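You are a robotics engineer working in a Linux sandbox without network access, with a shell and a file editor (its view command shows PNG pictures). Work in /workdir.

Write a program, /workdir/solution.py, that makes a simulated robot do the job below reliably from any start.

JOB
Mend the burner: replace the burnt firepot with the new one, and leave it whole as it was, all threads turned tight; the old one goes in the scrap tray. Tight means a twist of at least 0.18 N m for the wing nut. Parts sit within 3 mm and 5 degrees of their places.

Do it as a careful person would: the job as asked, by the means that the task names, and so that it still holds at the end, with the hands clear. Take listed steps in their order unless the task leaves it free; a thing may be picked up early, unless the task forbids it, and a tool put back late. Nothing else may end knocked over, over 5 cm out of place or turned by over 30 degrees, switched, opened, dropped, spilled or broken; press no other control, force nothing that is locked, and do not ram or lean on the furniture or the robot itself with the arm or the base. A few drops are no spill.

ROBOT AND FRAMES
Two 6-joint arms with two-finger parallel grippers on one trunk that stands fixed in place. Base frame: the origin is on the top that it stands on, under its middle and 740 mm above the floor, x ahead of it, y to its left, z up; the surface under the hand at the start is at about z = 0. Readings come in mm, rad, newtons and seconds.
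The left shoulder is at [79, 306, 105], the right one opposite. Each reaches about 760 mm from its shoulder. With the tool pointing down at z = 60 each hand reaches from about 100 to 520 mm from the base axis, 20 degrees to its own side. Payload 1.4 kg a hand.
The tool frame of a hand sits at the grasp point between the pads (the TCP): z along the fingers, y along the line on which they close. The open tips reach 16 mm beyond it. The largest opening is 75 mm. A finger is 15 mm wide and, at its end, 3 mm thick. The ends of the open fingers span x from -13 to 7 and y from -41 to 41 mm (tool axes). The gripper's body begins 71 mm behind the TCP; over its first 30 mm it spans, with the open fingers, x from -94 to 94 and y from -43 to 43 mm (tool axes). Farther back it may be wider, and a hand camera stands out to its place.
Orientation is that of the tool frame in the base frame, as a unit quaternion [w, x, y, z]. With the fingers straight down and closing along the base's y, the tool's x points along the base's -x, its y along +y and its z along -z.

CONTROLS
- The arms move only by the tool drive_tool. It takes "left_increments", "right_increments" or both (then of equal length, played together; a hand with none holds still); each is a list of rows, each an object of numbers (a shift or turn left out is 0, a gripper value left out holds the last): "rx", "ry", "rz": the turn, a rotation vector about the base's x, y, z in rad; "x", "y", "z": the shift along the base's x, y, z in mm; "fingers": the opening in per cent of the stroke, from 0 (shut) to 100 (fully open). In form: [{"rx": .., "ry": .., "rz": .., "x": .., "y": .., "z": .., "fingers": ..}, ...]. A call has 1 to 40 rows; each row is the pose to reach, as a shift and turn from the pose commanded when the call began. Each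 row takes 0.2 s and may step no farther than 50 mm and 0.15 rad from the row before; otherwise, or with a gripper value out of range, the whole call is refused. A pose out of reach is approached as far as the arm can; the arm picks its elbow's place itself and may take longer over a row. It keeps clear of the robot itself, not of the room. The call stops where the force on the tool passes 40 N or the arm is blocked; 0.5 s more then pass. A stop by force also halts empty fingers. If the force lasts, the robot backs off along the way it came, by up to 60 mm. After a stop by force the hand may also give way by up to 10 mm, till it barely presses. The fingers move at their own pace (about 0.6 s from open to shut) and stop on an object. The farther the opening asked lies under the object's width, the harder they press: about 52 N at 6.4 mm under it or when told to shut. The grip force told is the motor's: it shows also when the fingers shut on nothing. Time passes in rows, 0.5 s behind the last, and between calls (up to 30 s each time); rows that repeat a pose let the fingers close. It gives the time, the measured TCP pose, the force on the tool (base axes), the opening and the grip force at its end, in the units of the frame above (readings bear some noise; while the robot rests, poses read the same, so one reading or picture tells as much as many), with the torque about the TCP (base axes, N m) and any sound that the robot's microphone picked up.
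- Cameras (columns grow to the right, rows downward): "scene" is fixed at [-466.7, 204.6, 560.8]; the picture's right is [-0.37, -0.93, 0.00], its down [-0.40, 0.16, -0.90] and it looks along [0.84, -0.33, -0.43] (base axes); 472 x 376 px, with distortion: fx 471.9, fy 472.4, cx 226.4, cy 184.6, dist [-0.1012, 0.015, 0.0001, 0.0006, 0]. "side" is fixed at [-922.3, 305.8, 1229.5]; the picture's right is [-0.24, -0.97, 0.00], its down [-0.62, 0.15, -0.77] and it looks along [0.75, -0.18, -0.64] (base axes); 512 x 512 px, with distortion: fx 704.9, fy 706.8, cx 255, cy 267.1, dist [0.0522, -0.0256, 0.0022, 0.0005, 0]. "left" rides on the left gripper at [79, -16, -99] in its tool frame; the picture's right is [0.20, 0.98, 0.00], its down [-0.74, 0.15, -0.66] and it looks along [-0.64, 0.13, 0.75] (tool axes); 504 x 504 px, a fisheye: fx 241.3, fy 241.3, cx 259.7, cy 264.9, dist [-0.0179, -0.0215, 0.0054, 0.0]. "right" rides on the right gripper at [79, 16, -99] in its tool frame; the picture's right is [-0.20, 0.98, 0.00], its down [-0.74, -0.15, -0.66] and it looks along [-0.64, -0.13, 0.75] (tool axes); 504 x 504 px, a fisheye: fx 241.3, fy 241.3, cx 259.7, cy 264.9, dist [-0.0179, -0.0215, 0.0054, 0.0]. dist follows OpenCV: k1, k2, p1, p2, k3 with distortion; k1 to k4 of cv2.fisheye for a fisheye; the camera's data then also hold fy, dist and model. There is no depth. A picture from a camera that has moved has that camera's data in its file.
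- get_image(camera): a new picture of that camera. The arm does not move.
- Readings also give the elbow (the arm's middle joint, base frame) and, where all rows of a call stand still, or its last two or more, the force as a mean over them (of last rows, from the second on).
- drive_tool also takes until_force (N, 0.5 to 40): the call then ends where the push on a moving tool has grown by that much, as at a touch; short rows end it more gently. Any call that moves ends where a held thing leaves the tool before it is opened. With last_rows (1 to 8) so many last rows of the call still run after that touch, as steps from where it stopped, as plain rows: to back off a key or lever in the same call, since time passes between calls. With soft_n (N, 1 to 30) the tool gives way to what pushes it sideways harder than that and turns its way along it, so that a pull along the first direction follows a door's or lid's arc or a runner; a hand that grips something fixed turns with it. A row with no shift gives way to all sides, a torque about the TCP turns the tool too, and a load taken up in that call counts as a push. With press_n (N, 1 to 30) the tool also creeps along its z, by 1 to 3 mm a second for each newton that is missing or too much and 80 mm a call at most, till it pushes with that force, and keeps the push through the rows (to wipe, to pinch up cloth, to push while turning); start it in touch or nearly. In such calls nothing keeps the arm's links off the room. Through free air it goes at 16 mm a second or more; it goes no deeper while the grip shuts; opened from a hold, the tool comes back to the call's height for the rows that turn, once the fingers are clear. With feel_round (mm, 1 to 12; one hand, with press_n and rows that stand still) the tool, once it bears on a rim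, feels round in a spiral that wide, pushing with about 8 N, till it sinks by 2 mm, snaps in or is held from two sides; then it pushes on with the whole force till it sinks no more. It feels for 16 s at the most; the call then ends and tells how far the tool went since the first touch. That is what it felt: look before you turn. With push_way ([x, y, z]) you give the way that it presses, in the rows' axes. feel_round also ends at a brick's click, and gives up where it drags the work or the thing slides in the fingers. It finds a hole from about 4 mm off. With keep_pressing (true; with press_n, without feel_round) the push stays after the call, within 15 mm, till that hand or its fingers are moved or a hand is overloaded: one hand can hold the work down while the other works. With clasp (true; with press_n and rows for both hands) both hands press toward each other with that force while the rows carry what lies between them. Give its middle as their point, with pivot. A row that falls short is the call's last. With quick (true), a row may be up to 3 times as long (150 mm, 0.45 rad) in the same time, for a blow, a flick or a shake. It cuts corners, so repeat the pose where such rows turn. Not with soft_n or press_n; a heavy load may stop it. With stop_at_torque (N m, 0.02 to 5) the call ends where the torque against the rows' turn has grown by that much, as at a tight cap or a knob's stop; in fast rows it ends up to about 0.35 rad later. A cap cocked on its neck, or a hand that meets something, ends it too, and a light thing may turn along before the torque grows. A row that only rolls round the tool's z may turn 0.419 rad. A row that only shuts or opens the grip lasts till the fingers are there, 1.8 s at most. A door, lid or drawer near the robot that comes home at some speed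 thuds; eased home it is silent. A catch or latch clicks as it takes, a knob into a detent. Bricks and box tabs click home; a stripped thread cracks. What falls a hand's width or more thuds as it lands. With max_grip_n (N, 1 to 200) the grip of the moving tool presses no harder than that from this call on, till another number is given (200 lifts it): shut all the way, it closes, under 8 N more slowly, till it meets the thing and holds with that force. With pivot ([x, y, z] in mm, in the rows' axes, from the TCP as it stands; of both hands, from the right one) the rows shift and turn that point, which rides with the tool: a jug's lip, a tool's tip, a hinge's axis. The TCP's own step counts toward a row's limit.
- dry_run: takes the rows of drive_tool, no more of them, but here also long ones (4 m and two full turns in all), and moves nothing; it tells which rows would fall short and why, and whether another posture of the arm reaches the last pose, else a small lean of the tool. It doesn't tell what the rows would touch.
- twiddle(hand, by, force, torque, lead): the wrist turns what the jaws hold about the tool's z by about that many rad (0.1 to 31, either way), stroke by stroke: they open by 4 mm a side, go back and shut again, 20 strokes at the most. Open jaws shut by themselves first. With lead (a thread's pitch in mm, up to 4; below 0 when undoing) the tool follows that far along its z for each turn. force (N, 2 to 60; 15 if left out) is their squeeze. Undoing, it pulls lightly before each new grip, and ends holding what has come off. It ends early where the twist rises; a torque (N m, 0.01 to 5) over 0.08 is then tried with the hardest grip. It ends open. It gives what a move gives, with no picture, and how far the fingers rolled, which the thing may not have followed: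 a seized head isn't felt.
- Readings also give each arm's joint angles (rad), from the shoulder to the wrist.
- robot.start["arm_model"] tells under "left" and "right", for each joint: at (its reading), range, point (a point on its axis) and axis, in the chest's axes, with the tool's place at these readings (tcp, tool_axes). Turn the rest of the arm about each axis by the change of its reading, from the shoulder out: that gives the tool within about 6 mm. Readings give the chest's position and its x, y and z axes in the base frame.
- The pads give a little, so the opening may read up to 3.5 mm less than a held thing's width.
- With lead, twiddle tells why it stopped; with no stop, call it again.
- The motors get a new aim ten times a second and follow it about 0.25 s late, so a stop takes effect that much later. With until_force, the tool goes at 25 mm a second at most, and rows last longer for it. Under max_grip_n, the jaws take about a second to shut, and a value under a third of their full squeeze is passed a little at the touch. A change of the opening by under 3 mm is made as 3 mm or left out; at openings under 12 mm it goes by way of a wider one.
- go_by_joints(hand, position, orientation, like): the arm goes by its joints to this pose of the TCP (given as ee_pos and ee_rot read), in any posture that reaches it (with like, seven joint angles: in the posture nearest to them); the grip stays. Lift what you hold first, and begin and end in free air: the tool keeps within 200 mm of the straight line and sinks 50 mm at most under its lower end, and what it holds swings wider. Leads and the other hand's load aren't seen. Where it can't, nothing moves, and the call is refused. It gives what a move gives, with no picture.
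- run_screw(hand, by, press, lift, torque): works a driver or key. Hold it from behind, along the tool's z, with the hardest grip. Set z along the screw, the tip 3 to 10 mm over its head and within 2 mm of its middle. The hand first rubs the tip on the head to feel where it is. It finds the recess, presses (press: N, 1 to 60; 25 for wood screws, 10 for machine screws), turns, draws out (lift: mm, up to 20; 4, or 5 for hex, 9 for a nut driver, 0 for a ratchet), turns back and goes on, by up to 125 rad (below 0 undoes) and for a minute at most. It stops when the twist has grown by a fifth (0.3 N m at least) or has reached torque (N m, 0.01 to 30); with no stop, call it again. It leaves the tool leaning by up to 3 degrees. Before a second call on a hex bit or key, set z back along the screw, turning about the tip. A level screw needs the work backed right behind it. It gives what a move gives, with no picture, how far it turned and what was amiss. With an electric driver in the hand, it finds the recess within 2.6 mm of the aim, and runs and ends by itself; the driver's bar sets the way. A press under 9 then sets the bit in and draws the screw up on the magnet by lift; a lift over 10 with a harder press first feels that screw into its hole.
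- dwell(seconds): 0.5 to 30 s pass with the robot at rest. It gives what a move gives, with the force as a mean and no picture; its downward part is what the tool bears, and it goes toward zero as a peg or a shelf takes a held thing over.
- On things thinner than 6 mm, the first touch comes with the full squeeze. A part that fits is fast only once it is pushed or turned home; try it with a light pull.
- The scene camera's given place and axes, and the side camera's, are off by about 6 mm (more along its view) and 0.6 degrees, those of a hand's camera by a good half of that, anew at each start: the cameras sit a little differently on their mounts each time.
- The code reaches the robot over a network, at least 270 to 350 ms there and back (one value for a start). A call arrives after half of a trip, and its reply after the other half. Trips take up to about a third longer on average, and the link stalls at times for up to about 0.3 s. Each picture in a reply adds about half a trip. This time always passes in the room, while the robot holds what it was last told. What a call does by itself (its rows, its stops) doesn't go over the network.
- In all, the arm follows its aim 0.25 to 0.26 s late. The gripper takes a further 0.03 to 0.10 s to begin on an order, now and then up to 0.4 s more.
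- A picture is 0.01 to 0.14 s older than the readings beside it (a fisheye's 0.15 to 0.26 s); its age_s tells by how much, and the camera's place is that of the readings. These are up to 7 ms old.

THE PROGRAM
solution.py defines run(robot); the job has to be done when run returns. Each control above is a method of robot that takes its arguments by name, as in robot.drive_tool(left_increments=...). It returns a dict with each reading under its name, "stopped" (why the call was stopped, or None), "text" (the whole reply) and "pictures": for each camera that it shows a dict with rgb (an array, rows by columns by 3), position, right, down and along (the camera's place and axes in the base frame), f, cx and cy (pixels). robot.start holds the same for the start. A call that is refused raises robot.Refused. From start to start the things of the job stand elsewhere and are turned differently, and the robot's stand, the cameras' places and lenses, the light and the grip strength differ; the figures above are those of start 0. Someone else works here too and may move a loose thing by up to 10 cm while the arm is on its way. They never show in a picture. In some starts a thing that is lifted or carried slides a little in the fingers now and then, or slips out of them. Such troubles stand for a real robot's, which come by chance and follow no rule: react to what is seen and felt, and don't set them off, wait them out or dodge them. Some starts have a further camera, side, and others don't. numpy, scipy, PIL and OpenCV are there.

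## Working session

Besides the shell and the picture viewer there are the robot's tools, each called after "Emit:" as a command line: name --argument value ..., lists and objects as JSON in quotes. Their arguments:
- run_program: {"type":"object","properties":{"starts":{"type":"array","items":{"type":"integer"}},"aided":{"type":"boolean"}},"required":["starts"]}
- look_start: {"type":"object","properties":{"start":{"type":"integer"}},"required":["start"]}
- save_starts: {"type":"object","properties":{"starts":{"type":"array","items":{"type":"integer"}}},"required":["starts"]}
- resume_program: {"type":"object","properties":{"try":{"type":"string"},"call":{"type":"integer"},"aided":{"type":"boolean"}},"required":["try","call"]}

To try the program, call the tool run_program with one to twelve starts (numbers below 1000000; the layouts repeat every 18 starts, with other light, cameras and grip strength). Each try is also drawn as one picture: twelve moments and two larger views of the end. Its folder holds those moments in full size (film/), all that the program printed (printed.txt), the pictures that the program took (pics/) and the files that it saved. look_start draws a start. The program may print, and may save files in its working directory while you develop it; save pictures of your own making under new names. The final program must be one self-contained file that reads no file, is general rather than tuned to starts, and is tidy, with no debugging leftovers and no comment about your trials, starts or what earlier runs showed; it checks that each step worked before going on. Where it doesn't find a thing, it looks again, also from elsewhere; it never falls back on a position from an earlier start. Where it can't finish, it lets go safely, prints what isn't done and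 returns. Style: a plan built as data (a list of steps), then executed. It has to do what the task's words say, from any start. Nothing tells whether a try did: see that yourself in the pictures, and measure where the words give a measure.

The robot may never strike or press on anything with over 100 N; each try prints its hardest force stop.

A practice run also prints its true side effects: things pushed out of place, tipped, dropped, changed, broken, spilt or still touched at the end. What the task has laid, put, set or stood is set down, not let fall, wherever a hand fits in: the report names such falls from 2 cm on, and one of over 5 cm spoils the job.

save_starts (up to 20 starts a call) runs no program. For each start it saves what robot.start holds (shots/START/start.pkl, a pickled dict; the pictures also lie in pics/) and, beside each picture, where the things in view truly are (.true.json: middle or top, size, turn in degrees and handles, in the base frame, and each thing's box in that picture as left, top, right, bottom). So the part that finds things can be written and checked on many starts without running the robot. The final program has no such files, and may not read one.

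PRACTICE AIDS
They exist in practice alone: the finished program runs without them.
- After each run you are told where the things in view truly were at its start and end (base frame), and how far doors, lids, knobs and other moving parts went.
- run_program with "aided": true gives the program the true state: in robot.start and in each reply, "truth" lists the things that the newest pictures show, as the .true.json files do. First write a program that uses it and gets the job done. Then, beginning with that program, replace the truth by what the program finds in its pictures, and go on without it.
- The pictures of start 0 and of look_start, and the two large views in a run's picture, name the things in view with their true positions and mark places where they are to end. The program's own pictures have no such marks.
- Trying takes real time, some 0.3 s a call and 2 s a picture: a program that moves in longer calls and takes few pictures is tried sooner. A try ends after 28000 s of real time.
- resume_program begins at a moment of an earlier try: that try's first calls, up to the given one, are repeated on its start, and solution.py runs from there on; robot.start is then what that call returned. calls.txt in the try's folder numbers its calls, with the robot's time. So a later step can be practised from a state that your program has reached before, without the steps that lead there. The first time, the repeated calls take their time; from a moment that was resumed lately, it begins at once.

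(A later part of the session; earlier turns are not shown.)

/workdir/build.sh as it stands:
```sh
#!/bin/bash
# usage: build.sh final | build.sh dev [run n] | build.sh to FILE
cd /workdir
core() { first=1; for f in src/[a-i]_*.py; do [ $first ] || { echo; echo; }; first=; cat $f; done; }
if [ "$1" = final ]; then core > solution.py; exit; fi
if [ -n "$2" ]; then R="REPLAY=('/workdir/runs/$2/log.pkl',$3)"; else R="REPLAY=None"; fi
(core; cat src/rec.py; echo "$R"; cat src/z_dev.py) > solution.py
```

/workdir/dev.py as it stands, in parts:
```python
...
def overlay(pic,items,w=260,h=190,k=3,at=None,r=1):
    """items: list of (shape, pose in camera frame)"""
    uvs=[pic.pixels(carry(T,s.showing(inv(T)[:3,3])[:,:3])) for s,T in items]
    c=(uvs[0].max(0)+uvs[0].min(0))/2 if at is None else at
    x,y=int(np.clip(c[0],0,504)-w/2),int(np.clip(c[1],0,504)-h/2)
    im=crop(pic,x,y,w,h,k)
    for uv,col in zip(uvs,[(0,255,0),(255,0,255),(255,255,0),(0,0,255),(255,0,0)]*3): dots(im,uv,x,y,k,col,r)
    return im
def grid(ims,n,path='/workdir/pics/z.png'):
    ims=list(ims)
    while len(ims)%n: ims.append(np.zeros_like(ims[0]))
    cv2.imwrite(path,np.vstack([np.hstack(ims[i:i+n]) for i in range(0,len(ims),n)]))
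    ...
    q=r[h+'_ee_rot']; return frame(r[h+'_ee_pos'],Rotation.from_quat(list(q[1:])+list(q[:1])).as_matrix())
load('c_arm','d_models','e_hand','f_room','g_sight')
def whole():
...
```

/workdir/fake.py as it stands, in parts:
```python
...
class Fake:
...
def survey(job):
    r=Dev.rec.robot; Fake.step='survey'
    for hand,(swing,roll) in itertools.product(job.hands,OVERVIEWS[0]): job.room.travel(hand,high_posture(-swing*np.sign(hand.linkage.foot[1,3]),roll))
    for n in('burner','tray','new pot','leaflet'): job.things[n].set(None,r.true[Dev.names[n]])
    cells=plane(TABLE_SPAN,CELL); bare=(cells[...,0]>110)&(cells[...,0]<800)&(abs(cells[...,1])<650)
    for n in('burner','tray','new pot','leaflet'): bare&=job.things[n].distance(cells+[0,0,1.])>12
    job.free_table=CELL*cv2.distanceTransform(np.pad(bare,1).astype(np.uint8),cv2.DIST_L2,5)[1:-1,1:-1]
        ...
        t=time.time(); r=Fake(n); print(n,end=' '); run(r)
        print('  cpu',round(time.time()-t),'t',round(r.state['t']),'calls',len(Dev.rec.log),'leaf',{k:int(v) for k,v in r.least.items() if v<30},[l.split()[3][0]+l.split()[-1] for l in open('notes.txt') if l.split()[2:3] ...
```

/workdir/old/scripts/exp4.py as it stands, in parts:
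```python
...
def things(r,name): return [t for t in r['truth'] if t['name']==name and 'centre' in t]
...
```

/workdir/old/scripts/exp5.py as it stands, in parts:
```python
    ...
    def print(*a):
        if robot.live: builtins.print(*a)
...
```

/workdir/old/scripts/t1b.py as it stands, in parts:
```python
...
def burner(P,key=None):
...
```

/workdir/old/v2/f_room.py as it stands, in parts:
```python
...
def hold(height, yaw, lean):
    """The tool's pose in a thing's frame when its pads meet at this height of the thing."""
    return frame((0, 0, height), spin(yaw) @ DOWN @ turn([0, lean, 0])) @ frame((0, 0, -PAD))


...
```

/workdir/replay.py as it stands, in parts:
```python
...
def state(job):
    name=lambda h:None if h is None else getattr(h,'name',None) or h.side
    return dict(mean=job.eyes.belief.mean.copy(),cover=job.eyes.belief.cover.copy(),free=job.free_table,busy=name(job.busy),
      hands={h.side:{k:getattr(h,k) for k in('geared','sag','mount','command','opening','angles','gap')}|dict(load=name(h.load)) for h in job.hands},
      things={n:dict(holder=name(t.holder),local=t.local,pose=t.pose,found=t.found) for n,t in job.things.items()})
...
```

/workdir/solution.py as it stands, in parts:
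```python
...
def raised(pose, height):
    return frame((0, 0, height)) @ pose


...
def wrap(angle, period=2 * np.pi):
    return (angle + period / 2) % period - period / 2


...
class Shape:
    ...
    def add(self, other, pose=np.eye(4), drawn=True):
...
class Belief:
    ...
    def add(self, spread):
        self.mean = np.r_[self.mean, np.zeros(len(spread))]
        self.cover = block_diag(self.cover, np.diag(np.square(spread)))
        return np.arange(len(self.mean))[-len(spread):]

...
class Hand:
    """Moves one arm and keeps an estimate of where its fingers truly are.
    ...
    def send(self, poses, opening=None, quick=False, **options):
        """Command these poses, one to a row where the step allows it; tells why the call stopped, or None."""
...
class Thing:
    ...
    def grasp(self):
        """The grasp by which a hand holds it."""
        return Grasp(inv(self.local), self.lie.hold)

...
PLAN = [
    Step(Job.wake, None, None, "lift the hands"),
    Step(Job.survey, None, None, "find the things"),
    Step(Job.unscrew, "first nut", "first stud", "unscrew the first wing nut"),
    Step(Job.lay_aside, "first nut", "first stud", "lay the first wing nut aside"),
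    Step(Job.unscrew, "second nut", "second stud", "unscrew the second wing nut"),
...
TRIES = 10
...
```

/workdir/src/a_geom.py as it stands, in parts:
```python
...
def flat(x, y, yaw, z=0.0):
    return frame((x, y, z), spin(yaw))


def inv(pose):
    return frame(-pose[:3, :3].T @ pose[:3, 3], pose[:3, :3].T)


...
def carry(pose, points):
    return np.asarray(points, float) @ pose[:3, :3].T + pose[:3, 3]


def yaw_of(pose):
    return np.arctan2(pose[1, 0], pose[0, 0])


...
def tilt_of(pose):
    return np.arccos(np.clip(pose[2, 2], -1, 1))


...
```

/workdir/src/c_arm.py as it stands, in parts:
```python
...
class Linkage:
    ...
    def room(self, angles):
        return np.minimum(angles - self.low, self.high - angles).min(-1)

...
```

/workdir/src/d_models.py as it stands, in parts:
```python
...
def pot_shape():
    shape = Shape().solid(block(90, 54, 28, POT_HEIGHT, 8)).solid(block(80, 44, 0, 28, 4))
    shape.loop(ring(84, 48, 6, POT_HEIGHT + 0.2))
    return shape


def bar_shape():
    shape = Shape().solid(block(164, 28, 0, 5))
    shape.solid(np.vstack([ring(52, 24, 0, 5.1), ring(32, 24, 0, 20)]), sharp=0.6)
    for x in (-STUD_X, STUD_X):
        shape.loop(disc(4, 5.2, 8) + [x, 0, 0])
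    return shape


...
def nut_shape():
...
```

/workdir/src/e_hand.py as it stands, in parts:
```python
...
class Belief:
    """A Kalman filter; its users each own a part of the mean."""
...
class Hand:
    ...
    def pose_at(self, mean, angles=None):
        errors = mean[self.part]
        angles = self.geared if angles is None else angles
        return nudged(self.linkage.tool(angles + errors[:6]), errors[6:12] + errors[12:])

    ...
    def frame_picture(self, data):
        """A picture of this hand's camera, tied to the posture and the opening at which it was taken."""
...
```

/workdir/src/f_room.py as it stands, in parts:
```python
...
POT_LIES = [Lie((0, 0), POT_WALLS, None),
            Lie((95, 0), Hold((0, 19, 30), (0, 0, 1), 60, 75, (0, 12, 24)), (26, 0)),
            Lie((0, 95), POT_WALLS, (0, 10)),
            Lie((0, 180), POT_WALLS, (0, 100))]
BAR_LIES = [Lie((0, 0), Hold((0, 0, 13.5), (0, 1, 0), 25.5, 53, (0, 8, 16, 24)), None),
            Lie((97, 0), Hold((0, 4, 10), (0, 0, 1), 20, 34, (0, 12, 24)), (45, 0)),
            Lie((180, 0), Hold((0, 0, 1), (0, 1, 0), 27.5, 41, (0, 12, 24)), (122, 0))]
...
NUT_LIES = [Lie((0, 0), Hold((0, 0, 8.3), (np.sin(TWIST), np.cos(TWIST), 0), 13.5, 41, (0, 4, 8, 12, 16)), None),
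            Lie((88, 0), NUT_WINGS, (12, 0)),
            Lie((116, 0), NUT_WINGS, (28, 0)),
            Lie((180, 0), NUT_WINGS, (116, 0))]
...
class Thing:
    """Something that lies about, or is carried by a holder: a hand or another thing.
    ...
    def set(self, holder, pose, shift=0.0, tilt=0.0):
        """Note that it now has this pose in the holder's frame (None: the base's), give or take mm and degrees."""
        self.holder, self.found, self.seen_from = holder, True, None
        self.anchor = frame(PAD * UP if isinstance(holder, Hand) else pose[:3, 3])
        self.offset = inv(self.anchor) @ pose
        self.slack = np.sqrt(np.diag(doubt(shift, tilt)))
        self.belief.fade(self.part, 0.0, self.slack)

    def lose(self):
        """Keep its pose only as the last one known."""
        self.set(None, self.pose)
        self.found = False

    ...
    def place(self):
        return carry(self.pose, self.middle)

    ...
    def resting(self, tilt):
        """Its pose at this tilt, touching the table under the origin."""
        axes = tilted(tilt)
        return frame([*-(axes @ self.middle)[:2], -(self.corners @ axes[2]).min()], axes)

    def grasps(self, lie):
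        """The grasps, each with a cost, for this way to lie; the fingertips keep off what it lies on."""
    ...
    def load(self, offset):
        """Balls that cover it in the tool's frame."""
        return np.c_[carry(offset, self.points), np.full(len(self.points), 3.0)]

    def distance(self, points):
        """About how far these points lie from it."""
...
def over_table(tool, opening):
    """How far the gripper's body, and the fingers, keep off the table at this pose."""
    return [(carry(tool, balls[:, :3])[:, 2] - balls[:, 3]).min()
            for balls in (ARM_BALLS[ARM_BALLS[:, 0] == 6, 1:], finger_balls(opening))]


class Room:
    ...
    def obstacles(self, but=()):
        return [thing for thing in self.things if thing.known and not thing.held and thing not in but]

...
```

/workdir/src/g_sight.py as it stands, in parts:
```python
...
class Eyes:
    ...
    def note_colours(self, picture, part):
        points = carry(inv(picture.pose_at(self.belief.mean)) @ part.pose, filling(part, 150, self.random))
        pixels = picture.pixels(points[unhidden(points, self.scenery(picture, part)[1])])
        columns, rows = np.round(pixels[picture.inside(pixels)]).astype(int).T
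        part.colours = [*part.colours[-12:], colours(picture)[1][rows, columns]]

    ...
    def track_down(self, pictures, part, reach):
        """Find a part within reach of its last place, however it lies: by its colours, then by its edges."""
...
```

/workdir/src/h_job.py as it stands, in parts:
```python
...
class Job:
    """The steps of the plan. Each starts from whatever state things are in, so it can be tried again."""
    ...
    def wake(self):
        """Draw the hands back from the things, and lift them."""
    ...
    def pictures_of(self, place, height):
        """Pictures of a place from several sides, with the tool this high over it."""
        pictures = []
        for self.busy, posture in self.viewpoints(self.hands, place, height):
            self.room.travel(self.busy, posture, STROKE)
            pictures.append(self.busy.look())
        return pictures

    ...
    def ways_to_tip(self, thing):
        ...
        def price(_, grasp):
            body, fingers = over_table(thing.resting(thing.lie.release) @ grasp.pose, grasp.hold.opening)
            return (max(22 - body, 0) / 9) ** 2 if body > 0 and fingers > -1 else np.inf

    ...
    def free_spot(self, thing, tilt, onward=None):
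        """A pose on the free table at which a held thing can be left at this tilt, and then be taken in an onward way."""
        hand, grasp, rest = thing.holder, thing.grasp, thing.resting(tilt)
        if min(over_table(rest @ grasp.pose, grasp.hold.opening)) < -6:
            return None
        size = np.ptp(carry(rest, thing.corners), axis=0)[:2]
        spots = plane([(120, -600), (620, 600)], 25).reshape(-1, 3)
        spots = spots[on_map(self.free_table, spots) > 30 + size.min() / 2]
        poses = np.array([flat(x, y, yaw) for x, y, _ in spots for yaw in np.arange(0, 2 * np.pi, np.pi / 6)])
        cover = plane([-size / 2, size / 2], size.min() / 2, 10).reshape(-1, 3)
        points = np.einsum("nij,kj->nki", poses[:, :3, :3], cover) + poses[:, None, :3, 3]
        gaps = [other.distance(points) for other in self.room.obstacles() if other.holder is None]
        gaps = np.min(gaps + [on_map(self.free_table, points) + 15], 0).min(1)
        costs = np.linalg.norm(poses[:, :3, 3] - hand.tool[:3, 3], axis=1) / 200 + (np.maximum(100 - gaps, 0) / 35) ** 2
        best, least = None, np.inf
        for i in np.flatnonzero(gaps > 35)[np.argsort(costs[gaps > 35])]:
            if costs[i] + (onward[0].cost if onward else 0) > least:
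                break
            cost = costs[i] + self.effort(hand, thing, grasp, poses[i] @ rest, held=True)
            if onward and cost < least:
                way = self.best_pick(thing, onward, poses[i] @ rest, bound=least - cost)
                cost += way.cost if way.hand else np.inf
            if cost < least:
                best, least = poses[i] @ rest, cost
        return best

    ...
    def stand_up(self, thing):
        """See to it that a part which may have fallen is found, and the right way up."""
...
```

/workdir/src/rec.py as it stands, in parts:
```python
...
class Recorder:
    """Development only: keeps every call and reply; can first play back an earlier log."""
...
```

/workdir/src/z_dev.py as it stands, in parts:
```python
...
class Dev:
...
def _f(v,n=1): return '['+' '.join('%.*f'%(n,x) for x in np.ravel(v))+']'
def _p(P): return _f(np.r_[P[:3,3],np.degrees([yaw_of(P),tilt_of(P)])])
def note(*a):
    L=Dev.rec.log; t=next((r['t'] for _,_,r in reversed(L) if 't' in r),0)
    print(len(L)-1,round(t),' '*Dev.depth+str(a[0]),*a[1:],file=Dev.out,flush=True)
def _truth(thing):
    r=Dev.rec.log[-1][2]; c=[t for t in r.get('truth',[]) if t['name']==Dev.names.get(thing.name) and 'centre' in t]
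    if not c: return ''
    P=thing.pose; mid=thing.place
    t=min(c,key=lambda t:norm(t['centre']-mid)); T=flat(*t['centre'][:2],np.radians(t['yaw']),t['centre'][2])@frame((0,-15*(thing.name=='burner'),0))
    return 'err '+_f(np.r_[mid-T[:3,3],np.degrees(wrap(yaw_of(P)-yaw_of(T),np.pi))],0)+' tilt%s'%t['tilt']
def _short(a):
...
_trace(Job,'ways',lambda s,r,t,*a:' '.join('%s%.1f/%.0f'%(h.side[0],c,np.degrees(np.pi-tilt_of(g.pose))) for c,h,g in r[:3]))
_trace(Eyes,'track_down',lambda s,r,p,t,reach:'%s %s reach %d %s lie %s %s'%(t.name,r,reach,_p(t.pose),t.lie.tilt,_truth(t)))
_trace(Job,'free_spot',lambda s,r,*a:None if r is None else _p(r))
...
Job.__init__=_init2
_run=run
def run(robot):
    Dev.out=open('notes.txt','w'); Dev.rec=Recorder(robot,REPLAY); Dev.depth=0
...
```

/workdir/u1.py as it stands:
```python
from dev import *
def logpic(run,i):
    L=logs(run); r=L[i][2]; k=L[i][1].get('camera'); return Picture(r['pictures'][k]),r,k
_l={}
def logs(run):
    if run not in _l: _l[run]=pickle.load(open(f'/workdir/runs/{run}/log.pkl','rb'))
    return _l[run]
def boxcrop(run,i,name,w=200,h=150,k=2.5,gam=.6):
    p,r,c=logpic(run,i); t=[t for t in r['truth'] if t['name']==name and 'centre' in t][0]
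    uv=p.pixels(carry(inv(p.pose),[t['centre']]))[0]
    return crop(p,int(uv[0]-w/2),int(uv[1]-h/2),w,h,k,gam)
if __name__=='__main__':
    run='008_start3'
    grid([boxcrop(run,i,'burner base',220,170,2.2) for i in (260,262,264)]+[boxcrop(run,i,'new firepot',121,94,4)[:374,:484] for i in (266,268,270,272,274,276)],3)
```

```bash
cd /workdir && cat > w6.py <<'E'
from u1 import *
load('h_job')
class R:
    def __init__(s,start): s.start=start
_s={}
def seen(run):
    if run not in _s: _s[run]=pickle.load(open(f'/workdir/runs/{run}/seen.pkl','rb'))
    return _s[run]
def restore(job,st):
    B=job.eyes.belief; B.mean=st['mean'].copy()
    if 'cover' in st: B.cover=st['cover'].copy()
    H={h.side:h for h in job.hands}
    for k,v in st['hands'].items():
        for a,b in v.items(): setattr(H[k],a,b if a!='load' else job.things.get(b))
    for n,v in st['things'].items():
        t=job.things[n]; t.set(H.get(v['holder']) or job.things.get(v['holder']),v['local'],1.5,1); t.found=v['found']
def make(run,upto):
    L=logs(run); job=Job(R(L[0][2])); H={h.side:h for h in job.hands}
    for s in seen(run)['seen']:
        if s['i']>upto: break
        if s['share']<.42: continue
        restore(job,s['state']); p=H[s['side']].frame_picture(L[s['i']][2]['pictures'][s['side']])
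        for part in job.things.values():
            if part.lies and job.things[s['name']] in (part,part.holder): job.eyes.note_colours(p,part)
    return job
def pics(job,run,idx):
    L=logs(run); H={h.side:h for h in job.hands}; out=[]
    for i in idx:
        s=[s for s in seen(run)['seen'] if s['i']==i][0]; restore(job,s['state']); out.append(H[s['side']].frame_picture(L[i][2]['pictures'][s['side']]))
    return out
NAMES={'burner':'burner base','old pot':'burnt firepot','new pot':'new firepot','bar':'baffle bar','first nut':'wing nut','second nut':'wing nut','tray':'scrap tray'}
def tru(run,i,name): return [(np.round(t['centre']),round(t['yaw']),t['tilt']) for t in logs(run)[i][2]['truth'] if t['name']==NAMES[name] and 'centre' in t]
def show(job,ps,part,w=120,h=100,k=3):
    return [overlay(p,[(part.shape,inv(p.pose_at(job.eyes.belief.mean))@part.pose)],w,h,k) for p in ps]
E
export OMP_NUM_THREADS=1 OPENBLAS_NUM_THREADS=1; python3 - <<'E'
from w6 import *
for run,a,b in (('012_start9',145,200),('012_start11',368,420)):
    for s in seen(run)['seen']:
        if a<=s['i']<=b: print(run[4:],s['i'],s['name'],s['side'],round(s['share'],2),np.round(s['camera'][:3,3]),np.round(s['camera'][:3,2],1),tru(run,s['i'],'bar' if run[-1]=='9' else 'first nut')[-1:],s['state']['things'][s['name']]['pose'][:3,3].round())
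E
```

```text
start9 145 burner right 0.83 [ 226. -193.  228.] [ 0.2  0.6 -0.8] [(array([ 253., -120.,   92.]), -96, 0)] [ 245. -118.    2.]
start9 147 burner right 0.81 [ 225. -193.  205.] [ 0.2  0.6 -0.8] [(array([ 253., -120.,   92.]), -96, 0)] [ 245. -117.    2.]
start9 151 bar right 0.84 [ 226. -192.  224.] [ 0.2  0.6 -0.7] [(array([ 254., -118.,  110.]), -96, 0)] [ 245. -117.  103.]
start9 158 burner right 0.87 [ 226. -193.  250.] [ 0.2  0.6 -0.8] [(array([ 409., -145.,   10.]), -122, 180)] [ 245. -118.    1.]
start9 160 burner right 0.86 [ 226. -193.  215.] [ 0.2  0.6 -0.8] [(array([ 409., -145.,   10.]), -122, 180)] [ 245. -118.    1.]
start9 163 burner right 0.77 [ 226. -193.  177.] [ 0.2  0.6 -0.8] [(array([ 409., -145.,   10.]), -122, 180)] [ 244. -118.    1.]
start9 167 old pot right 0.69 [ 228. -190.  211.] [ 0.2  0.6 -0.8] [(array([ 409., -145.,   10.]), -122, 180)] [ 246. -116.   59.]
start9 170 old pot right 0.69 [ 289. -255.  208.] [-0.  -0.7 -0.7] [(array([ 409., -145.,   10.]), -122, 180)] [ 291. -331.   51.]
start9 170 tray right 0.67 [ 289. -255.  209.] [-0.  -0.7 -0.7] [(array([ 409., -145.,   10.]), -122, 180)] [ 290. -334.   -2.]
start9 173 old pot right 0.67 [ 284. -257.  185.] [ 0.  -0.7 -0.7] [(array([ 409., -145.,   10.]), -122, 180)] [ 289. -334.   28.]
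start9 173 tray right 0.7 [ 284. -257.  186.] [ 0.  -0.7 -0.7] [(array([ 409., -145.,   10.]), -122, 180)] [ 290. -334.   -2.]
start9 181 tray right 0.69 [ 283. -256.  212.] [ 0.  -0.7 -0.7] [(array([ 409., -145.,   10.]), -122, 180)] [ 290. -335.   -2.]
start9 181 old pot right 0.83 [ 283. -256.  212.] [ 0.  -0.7 -0.7] [(array([ 409., -145.,   10.]), -122, 180)] [ 289. -334.    5.]
start9 184 new pot right 0.86 [ 426. -377.  223.] [ 0.6  0.4 -0.7] [(array([ 409., -145.,   10.]), -122, 180)] [ 491. -328.    0.]
start9 188 new pot right 0.84 [ 434. -379.  190.] [ 0.5  0.4 -0.8] [(array([ 409., -145.,   10.]), -122, 180)] [ 491. -328.    1.]
start9 191 new pot right 0.81 [ 436. -379.  154.] [ 0.5  0.4 -0.8] [(array([ 409., -145.,   10.]), -122, 180)] [ 491. -327.    1.]
start9 193 new pot right 0.82 [ 435. -378.  153.] [ 0.5  0.4 -0.8] [(array([ 409., -145.,   10.]), -122, 180)] [ 491. -327.    1.]
start9 197 new pot right 0.77 [ 437. -377.  186.] [ 0.5  0.4 -0.8] [(array([ 409., -145.,   10.]), -122, 180)] [ 492. -326.   33.]
start9 200 new pot right 0.83 [ 226. -194.  255.] [ 0.2  0.6 -0.7] [(array([ 409., -145.,   10.]), -122, 180)] [ 241. -118.  103.]
start9 200 burner right 0.87 [ 225. -194.  254.] [ 0.2  0.6 -0.7] [(array([ 409., -145.,   10.]), -122, 180)] [ 245. -117.    2.]
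start11 369 second nut left 0.71 [250. -84. 119.] [ 0.6  0.3 -0.8] [(array([323., -46.,  11.]), -150, 0)] [321. -48.   3.]
start11 373 second nut left 0.76 [250. -85. 137.] [ 0.6  0.3 -0.8] [(array([323., -46.,  29.]), -149, 0)] [321. -48.  21.]
start11 380 second nut left 0.51 [249. -83. 174.] [ 0.6  0.3 -0.8] [(array([341., -66.,   7.]), -127, 116)] [346. -61.   0.]
start11 385 second nut left 0.44 [260. -61. 169.] [ 0.7  0.  -0.7] [(array([341., -66.,   7.]), -127, 116)] [342. -64.   2.]
start11 387 second nut left 0.45 [257. -66. 133.] [ 0.7  0.  -0.7] [(array([341., -66.,   7.]), -127, 116)] [343. -67.   0.]
start11 389 second nut left 0.41 [255. -69. 131.] [ 0.7  0.  -0.7] [(array([341., -66.,   7.]), -127, 116)] [343. -67.   0.]
start11 395 second nut left 0.38 [254. -66. 166.] [ 0.7 -0.  -0.7] [(array([341., -66.,   7.]), -127, 116)] [343. -67.   0.]
start11 397 second nut left 0.45 [ 279. -111.  279.] [ 0.5  0.4 -0.8] [(array([341., -66.,   7.]), -127, 116)] [342. -67.   0.]
start11 402 second nut left 0.41 [256. -67. 169.] [ 0.7 -0.  -0.7] [(array([341., -66.,   7.]), -127, 116)] [342. -67.   0.]
start11 404 second nut left 0.44 [ 279. -113.  278.] [ 0.5  0.4 -0.8] [(array([341., -66.,   7.]), -127, 116)] [342. -67.  -0.]
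start11 409 second nut left 0.43 [252. -65. 169.] [ 0.7 -0.  -0.7] [(array([341., -66.,   7.]), -127, 116)] [342. -68.  -0.]
start11 411 second nut left 0.42 [255. -68. 132.] [ 0.7  0.  -0.7] [(array([341., -66.,   7.]), -127, 116)] [342. -68.  -0.]
```

```bash
cd /workdir && export OMP_NUM_THREADS=1 OPENBLAS_NUM_THREADS=1; cat > /tmp/t1.py <<'E'
import sys; sys.path.insert(0,'/workdir')
from w6 import *
ims=[]
for run,upto,name,idx,reach in (('012_start9',152,'bar',(158,184,188),200),('012_start11',374,'second nut',(380,397,385),200),('012_start11',374,'second nut',(380,385,387),50)):
    job=make(run,upto); ps=pics(job,run,idx); part=job.things[name]
    part.set(None,flat(245,-117,0,100) if name=='bar' else flat(321,-48,0,30)); part.lose()
    t=time.time(); r=job.eyes.track_down(ps,part,reach)
    print(run,r,part.place.round(1),np.degrees([yaw_of(part.pose),tilt_of(part.pose)]).round(),part.lie.tilt,round(time.time()-t,1),tru(run,idx[0],name)[-1])
    ims+=show(job,ps,part,*((240,200,1.5) if name=='bar' else (90,75,4)))
grid(ims,3)
E
python3 /tmp/t1.py
```

```text
Traceback (most recent call last):
  File "/tmp/t1.py", line 5, in <module>
    job=make(run,upto); ps=pics(job,run,idx); part=job.things[name]
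  File "/workdir/w6.py", line 18, in make
    L=logs(run); job=Job(R(L[0][2])); H={h.side:h for h in job.hands}
                     ^^^
NameError: name 'Job' is not defined
```

```bash
cd /workdir && export OMP_NUM_THREADS=1 OPENBLAS_NUM_THREADS=1; sed -i "s/^load('c_arm','d_models','e_hand','f_room','g_sight')/load('c_arm','d_models','e_hand','f_room','g_sight','h_job')/" dev.py; sed -i "/^load('h_job')/d" w6.py; python3 /tmp/t1.py
```

```text
012_start9 True [ 400.  -140.9    6. ] [ 58. 179.] (180, 0) 6.1 (array([ 409., -145.,   10.]), -122, 180)
012_start11 True [337.7 -64.1  11.5] [ 53. 116.] (116, 0) 6.8 (array([341., -66.,   7.]), -127, 116)
012_start11 True [341.2 -69.8  10.5] [ 54. 117.] (116, 0) 4.5 (array([341., -66.,   7.]), -127, 116)
```

View /workdir/pics/z.png

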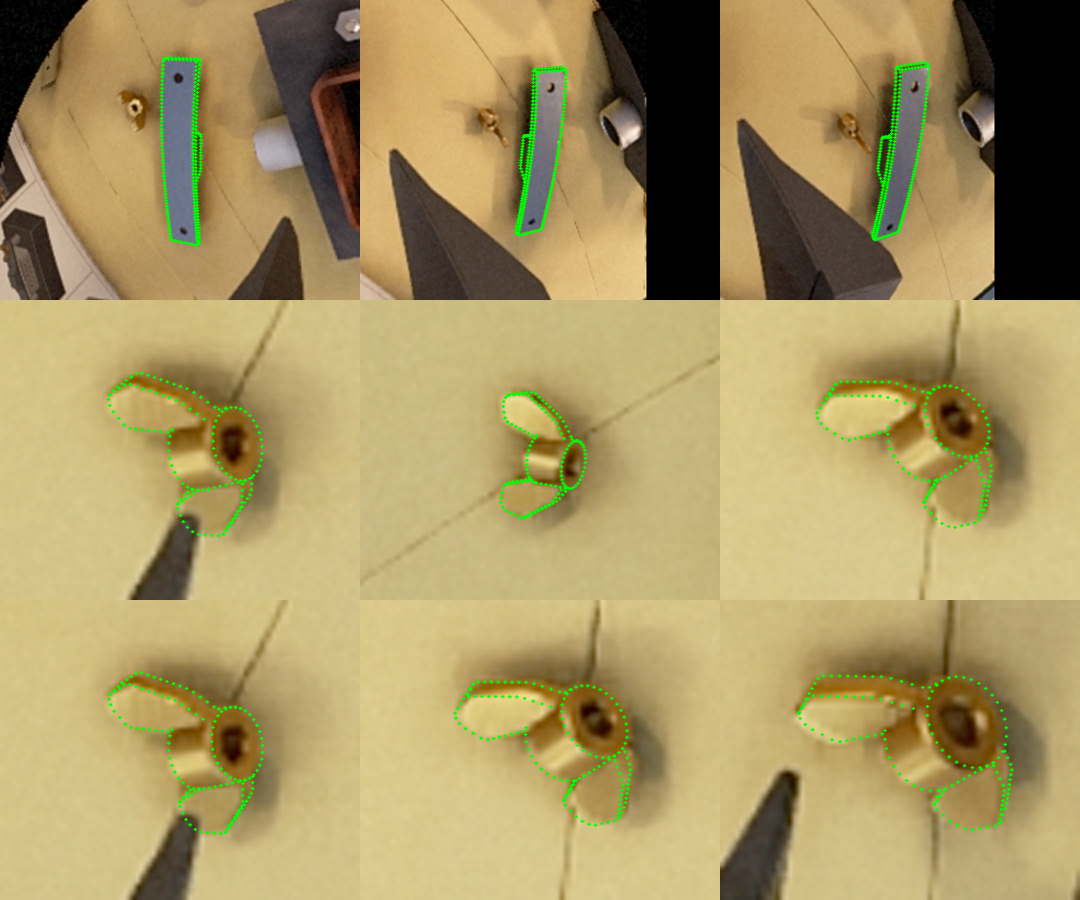

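```bash
cd /workdir && export OMP_NUM_THREADS=1 OPENBLAS_NUM_THREADS=1; cat > fake2.py <<'E'
"""Righting in the kinematic stand-in: parts at random lies and places."""
import fake,sys,os,time,collections
from fake import *
NEXT={(95,0):0,(0,95):0,(0,180):2,(97,0):0,(88,0):0,(116,0):0}
def trial(n,name,k,rng,spread=200):
    r=Fake(n); Dev.rec=Recorder(r); Dev.depth=0; job=Job(Dev.rec); job.wake(); fake.survey(job)
    for other in('first nut','second nut','bar'):
        if name=='old pot' or (name=='bar' and other!='bar'): job.things[other].lose()
    t=job.things[name]; src=t.place
    def put(k,xy):
        t.lie=t.lies[k]; t.set(None,flat(*xy,rng.uniform(0,6.3))@t.resting(t.lie.tilt)); Fake.width=t.lie.hold.width
    while True:
        put(k,src[:2]+rng.uniform(-spread,spread,2))
        pts=carry(t.pose,t.points)
        if t.place[0]>130 and min(o.distance(pts).min()+o.margin for o in job.room.obstacles([t]))>3: break
    where=t.place.round(); gap=min(o.distance(pts).min()+o.margin for o in job.room.obstacles([t]))
    def search(part):
        assert len(job.pictures_of(part.place*[1,1,0],185))>=1; assert len(job.pictures_of(part.place,45+part.rise))>=1
        tilt=t.lie.tilt; put(NEXT.get(tilt,1 if name=='bar' else 2),t.place[:2])
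    job.search=search; t0=r.state['t']; c0=time.time()
    try: job.stand_up(t); res='ok'
    except Trouble as e: res=str(e)
    return res,where,round(gap),round(r.state['t']-t0),round(time.time()-c0)
os.makedirs('/tmp/fake/r%s'%sys.argv[1],exist_ok=True); os.chdir('/tmp/fake/r%s'%sys.argv[1]); Dev.out=open('notes.txt','w')
rng=np.random.default_rng(int(sys.argv[1]))
for name,ks in eval(sys.argv[2]):
    for k in ks:
        R=[(n,)+trial(n,name,k,rng,130) for n in rng.choice(17,int(sys.argv[3]))]
        print(name,k,'ok',sum(r[1]=='ok' for r in R),'/',len(R),'t',[r[4] for r in R if r[1]=='ok'],'cpu',max(r[5] for r in R),[(int(r[0]),r[1][:22],r[2].astype(int).tolist(),r[3]) for r in R if r[1]!='ok'],flush=True)
E
(timeout 560 python3 fake2.py 1 "[('first nut',(1,2,3)),('bar',(1,))]" 10 > /tmp/f1.txt 2>&1 & timeout 560 python3 fake2.py 2 "[('bar',(2,)),('new pot',(1,2,3))]" 10 > /tmp/f2.txt 2>&1; wait; cat /tmp/f1.txt /tmp/f2.txt | cut -c1-460)
```

```text
first nut 1 ok 9 / 10 t [56, 57, 87, 56, 63, 53, 57, 85, 84] cpu 3 [(0, 'no hand reaches the fi', [273, 167, 7], 8)]
first nut 2 ok 8 / 10 t [55, 90, 91, 57, 68, 93, 86, 57] cpu 13 [(7, 'no hand reaches the fi', [172, 220, 7], 27), (11, 'no hand reaches the fi', [198, 234, 7], 14)]
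first nut 3 ok 9 / 10 t [149, 134, 103, 136, 108, 137, 147, 118, 132] cpu 19 [(11, 'no hand reaches the fi', [191, 247, 11], 10)]
bar 1 ok 9 / 10 t [60, 53, 57, 51, 50, 56, 57, 53, 55] cpu 4 [(5, 'no hand reaches the ba', [470, -190, 13], 11)]
bar 2 ok 0 / 10 t [] cpu 0 [(14, 'no hand reaches the pl', [152, -152, 10], 23), (4, 'no hand reaches the pl', [273, 164, 10], 4), (1, 'no hand reaches the pl', [280, 87, 10], 15), (5, 'no hand reaches the pl', [428, -2, 10], 10), (7, 'no hand reaches the pl', [312, -34, 10], 4), (13, 'no hand reaches the pl', [279, 154, 10], 6), (7, 'no hand reaches the pl', [133, -47, 10], 12), (1, 'no hand reaches the pl', [326, 79, 10], 16), (5, 'no hand reaches the pl
new pot 1 ok 10 / 10 t [53, 49, 49, 50, 50, 49, 50, 54, 59, 50] cpu 2 []
new pot 2 ok 10 / 10 t [80, 55, 51, 86, 50, 50, 78, 52, 80, 53] cpu 2 []
new pot 3 ok 10 / 10 t [98, 103, 98, 110, 175, 100, 102, 100, 126, 137] cpu 4 []
```

```bash
cd /workdir && export OMP_NUM_THREADS=1 OPENBLAS_NUM_THREADS=1; python3 - <<'E'
from dev import *
B=Belief()
for name,shape,lies in (('bar',bar_shape(),BAR_LIES),('nut',nut_shape(),NUT_LIES),('pot',pot_shape(),POT_LIES)):
    t=Thing(name,shape,B,None,lies,22)
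    for lie in lies[1:]:
        out=[]
        for c,g in t.grasps(lie):
            b,f=over_table(t.resting(lie.release)@g.pose,g.hold.opening); b0,f0=over_table(t.resting(lie.tilt)@g.pose,g.hold.opening)
            out.append((round(c,1),round(b0),round(f0,1),round(b),round(f,1)))
        print(name,lie.tilt,[o for o in out if o[3]>-8][:9])
E
```

```text
bar (97, 0) [(np.float64(3.5), 65, np.float64(6.4), 35, np.float64(-0.3)), (np.float64(1.8), 78, np.float64(7.5), 37, np.float64(0.4)), (np.float64(0.0), 78, np.float64(8.9), 37, np.float64(1.4)), (np.float64(1.8), 60, np.float64(8.3), 24, np.float64(1.0)), (np.float64(3.5), 39, np.float64(7.9), 9, np.float64(0.7)), (np.float64(3.5), 65, np.float64(6.4), 35, np.float64(-0.3)), (np.float64(1.8), 78, np.float64(7.5), 37, np.float64(0.4)), (np.float64(0.0), 78, np.float64(8.9), 37, np.float64(1.4)), (np.float64(1.8), 60, np.float64(8.3), 24, np.float64(1.0))]
bar (180, 0) [(np.float64(3.5), 67, np.float64(10.5), 16, np.float64(-4.2)), (np.float64(1.8), 84, np.float64(11.6), 18, np.float64(-3.6)), (np.float64(0.0), 84, np.float64(13.0), 18, np.float64(-2.9)), (np.float64(1.8), 66, np.float64(12.4), 8, np.float64(-3.2)), (np.float64(3.5), 45, np.float64(12.1), -3, np.float64(-3.4)), (np.float64(3.5), 67, np.float64(10.5), 16, np.float64(-4.2)), (np.float64(1.8), 84, np.float64(11.6), 18, np.float64(-3.6)), (np.float64(0.0), 84, np.float64(13.0), 18, np.float64(-2.9)), (np.float64(1.8), 66, np.float64(12.4), 8, np.float64(-3.2))]
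nut (88, 0) [(np.float64(1.9), 34, np.float64(0.8), 1, np.float64(7.2)), (np.float64(2.5), 18, np.float64(0.8), 20, np.float64(7.3)), (np.float64(2.8), 10, np.float64(0.8), 29, np.float64(7.4)), (np.float64(3.0), 4, np.float64(0.8), 36, np.float64(7.5)), (np.float64(3.3), -2, np.float64(0.8), 43, np.float64(7.6)), (np.float64(3.5), -8, np.float64(0.8), 50, np.float64(7.7)), (np.float64(3.5), 11, np.float64(0.8), 30, np.float64(10.3)), (np.float64(3.3), 18, np.float64(0.8), 24, np.float64(10.3)), (np.float64(3.0), 25, np.float64(0.8), 18, np.float64(10.3))]
nut (116, 0) [(np.float64(2.8), 10, np.float64(0.8), 1, np.float64(7.6)), (np.float64(3.0), 4, np.float64(0.8), 8, np.float64(7.6)), (np.float64(3.3), -2, np.float64(0.8), 15, np.float64(7.7)), (np.float64(3.5), -8, np.float64(0.8), 23, np.float64(7.7)), (np.float64(3.5), 11, np.float64(0.8), 6, np.float64(10.3)), (np.float64(3.3), 18, np.float64(0.8), 0, np.float64(10.4)), (np.float64(3.0), 25, np.float64(0.8), -6, np.float64(9.1))]
nut (180, 0) [(np.float64(1.9), 34, np.float64(0.8), 18, np.float64(-4.1)), (np.float64(2.5), 18, np.float64(0.8), 36, np.float64(-3.7)), (np.float64(2.8), 10, np.float64(0.8), 45, np.float64(-3.5)), (np.float64(3.0), 4, np.float64(0.8), 51, np.float64(-3.3)), (np.float64(3.3), -2, np.float64(0.8), 57, np.float64(-3.1)), (np.float64(3.5), -8, np.float64(0.8), 63, np.float64(-2.9)), (np.float64(3.5), 11, np.float64(0.8), 41, np.float64(-0.6)), (np.float64(3.3), 18, np.float64(0.8), 36, np.float64(-0.7)), (np.float64(3.0), 25, np.float64(0.8), 30, np.float64(-0.8))]
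pot (95, 0) [(np.float64(3.5), 96, np.float64(36.5), 31, np.float64(4.8)), (np.float64(1.8), 111, np.float64(37.6), 33, np.float64(5.3)), (np.float64(0.0), 110, np.float64(38.9), 33, np.float64(5.9)), (np.float64(1.8), 92, np.float64(38.3), 25, np.float64(5.6)), (np.float64(3.5), 71, np.float64(38.0), 16, np.float64(4.0)), (np.float64(3.5), 96, np.float64(36.5), 31, np.float64(4.8)), (np.float64(1.8), 111, np.float64(37.6), 33, np.float64(5.3)), (np.float64(0.0), 110, np.float64(38.9), 33, np.float64(5.9)), (np.float64(1.8), 92, np.float64(38.3), 25, np.float64(5.6))]
pot (0, 95) [(np.float64(0.9), 86, np.float64(39.5), -7, np.float64(41.3)), (np.float64(1.4), 72, np.float64(39.3), 12, np.float64(41.0)), (np.float64(1.9), 55, np.float64(39.2), 34, np.float64(40.8)), (np.float64(2.4), 37, np.float64(39.4), 56, np.float64(40.9)), (np.float64(2.8), 21, np.float64(36.7), 74, np.float64(41.2)), (np.float64(3.1), 11, np.float64(28.9), 86, np.float64(41.4)), (np.float64(5.3), 33, np.float64(50.8), 89, np.float64(45.3)), (np.float64(5.3), -11, np.float64(7.0), 82, np.float64(37.6)), (np.float64(3.3), 3, np.float64(22.7), 94, np.float64(41.7))]
pot (0, 180) [(np.float64(0.9), 56, np.float64(9.2), 2, np.float64(37.9)), (np.float64(1.4), 42, np.float64(9.1), 21, np.float64(37.7)), (np.float64(1.9), 25, np.float64(9.0), 43, np.float64(37.7)), (np.float64(2.4), 7, np.float64(9.1), 64, np.float64(37.9)), (np.float64(2.8), -9, np.float64(6.4), 82, np.float64(38.2)), (np.float64(3.1), -20, np.float64(-1.3), 93, np.float64(38.6)), (np.float64(5.3), -20, np.float64(-1.3), 115, np.float64(60.2)), (np.float64(5.3), -20, np.float64(-1.3), 71, np.float64(16.9)), (np.float64(3.3), -23, np.float64(-2.8), 102, np.float64(39.7))]
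```

```bash
cd /workdir && export OMP_NUM_THREADS=1 OPENBLAS_NUM_THREADS=1; python3 - <<'E'
def sub(path, old, new, count=1):
    s=open(path).read(); assert s.count(old)>=1,(path,old); open(path,'w').write(s.replace(old,new,count))
sub('src/h_job.py','''(max(22 - body, 0) / 9) ** 2 if body > 0 and fingers > -1 else np.inf''','''(max(22 - body, 0) / 9) ** 2 + max(-fingers, 0) if body > 0 and fingers > -4.5 else np.inf''')
sub('src/h_job.py','''        if min(over_table(rest @ grasp.pose, grasp.hold.opening)) < -6:
            return None
''','''        body, fingers = over_table(rest @ grasp.pose, grasp.hold.opening)
        if min(body, fingers) < -6.5:
            return None
        rest = raised(rest, max(-fingers, 0))
''')
s=open('src/z_dev.py').read()
s=s.replace("_run=run\n",'''# test drops, for practice runs only
import os as _os
Dev.pending=None; Dev.done=set()
def _arm():
    start=int(_os.getcwd().split('start')[-1]) if 'start' in _os.getcwd() else 0
    Dev.rng=np.random.default_rng(start); old=Job.taken
    def taken(self,hand,thing,grasp):
        key=thing.name,thing.holder is not None or Dev.step<7
        old(self,hand,thing,grasp); Dev.pending=None
        if (thing.name,Dev.step<8) not in Dev.done:
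            Dev.done.add((thing.name,Dev.step<8))
            if Dev.rng.random()<DROPS.get((thing.name,Dev.step<8),0): Dev.pending=int(Dev.rng.choice([Dev.rng.integers(5,10),Dev.rng.integers(5,24)]))
    Job.taken=taken; send=Hand.send
    def send3(self,poses,opening=None,*a,**k):
        if Dev.pending is None or not self.load or opening is not None: return send(self,poses,opening,*a,**k)
        if len(poses)<Dev.pending: Dev.pending-=len(poses); return send(self,poses,opening,*a,**k)
        n,Dev.pending=Dev.pending,None; send(self,poses[:n],opening,*a,**k); t=self.load
        note('TESTDROP',t.name,_p(t.pose),'in burner',_p(inv(Dev.job.burner.pose)@t.pose))
        send(self,[self.command]*3,min(self.gap+6,75)); send(self,[self.command]*3,0); self.reply=dict(self.reply,stopped='test drop'); return 'test drop'
    Hand.send=send3
    def stepper(i,a):
        def f(*x): Dev.step=i; return a(*x)
        return f
    PLAN[:]=[s._replace(action=stepper(i,s.action)) for i,s in enumerate(PLAN)]
if DROPS: _arm(); TRIES=6
_run=run
''').replace("        key=thing.name,thing.holder is not None or Dev.step<7\n","")
s=s.replace("return 'err '+_f(np.r_[mid-T[:3,3],np.degrees(wrap(yaw_of(P)-yaw_of(T),np.pi))],0)+' tilt%s'%t['tilt']","return 'err '+_f(np.r_[mid-T[:3,3],np.degrees(wrap(yaw_of(P)-yaw_of(T),np.pi))],0)+' tilt%s'%t['tilt']")
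open('src/z_dev.py','w').write(s)
sub('build.sh','''echo "$R";''','''echo "$R"; echo "DROPS=${DROPS:-None}";''')
sub('src/z_dev.py',"'%s %s reach %d %s lie %s %s'%(t.name,r,reach,_p(t.pose),t.lie.tilt,_truth(t))","'%s %s reach %d %s inb %s lie %s %s'%(t.name,r,reach,_p(t.pose),_f(carry(inv(Dev.job.burner.pose),t.place),0),t.lie.tilt,_truth(t))")
E
./build.sh dev; (timeout 560 python3 fake2.py 2 "[('bar',(2,))]" 10 | cut -c1-400)
DROPS="{('first nut',True):.55,('second nut',True):.55,('bar',True):.8,('old pot',True):.6,('new pot',False):.6,('bar',False):.5,('first nut',False):.5,('second nut',False):.3}" ./build.sh dev; python3 -c "
G={};exec(open('solution.py').read(),G);print(G['TRIES'])"
```

```text
bar 2 ok 9 / 10 t [102, 108, 114, 110, 108, 110, 110, 100, 106] cpu 6 [(1, 'no hand reaches the ba', [498, 265, 10], 11)]
6
```

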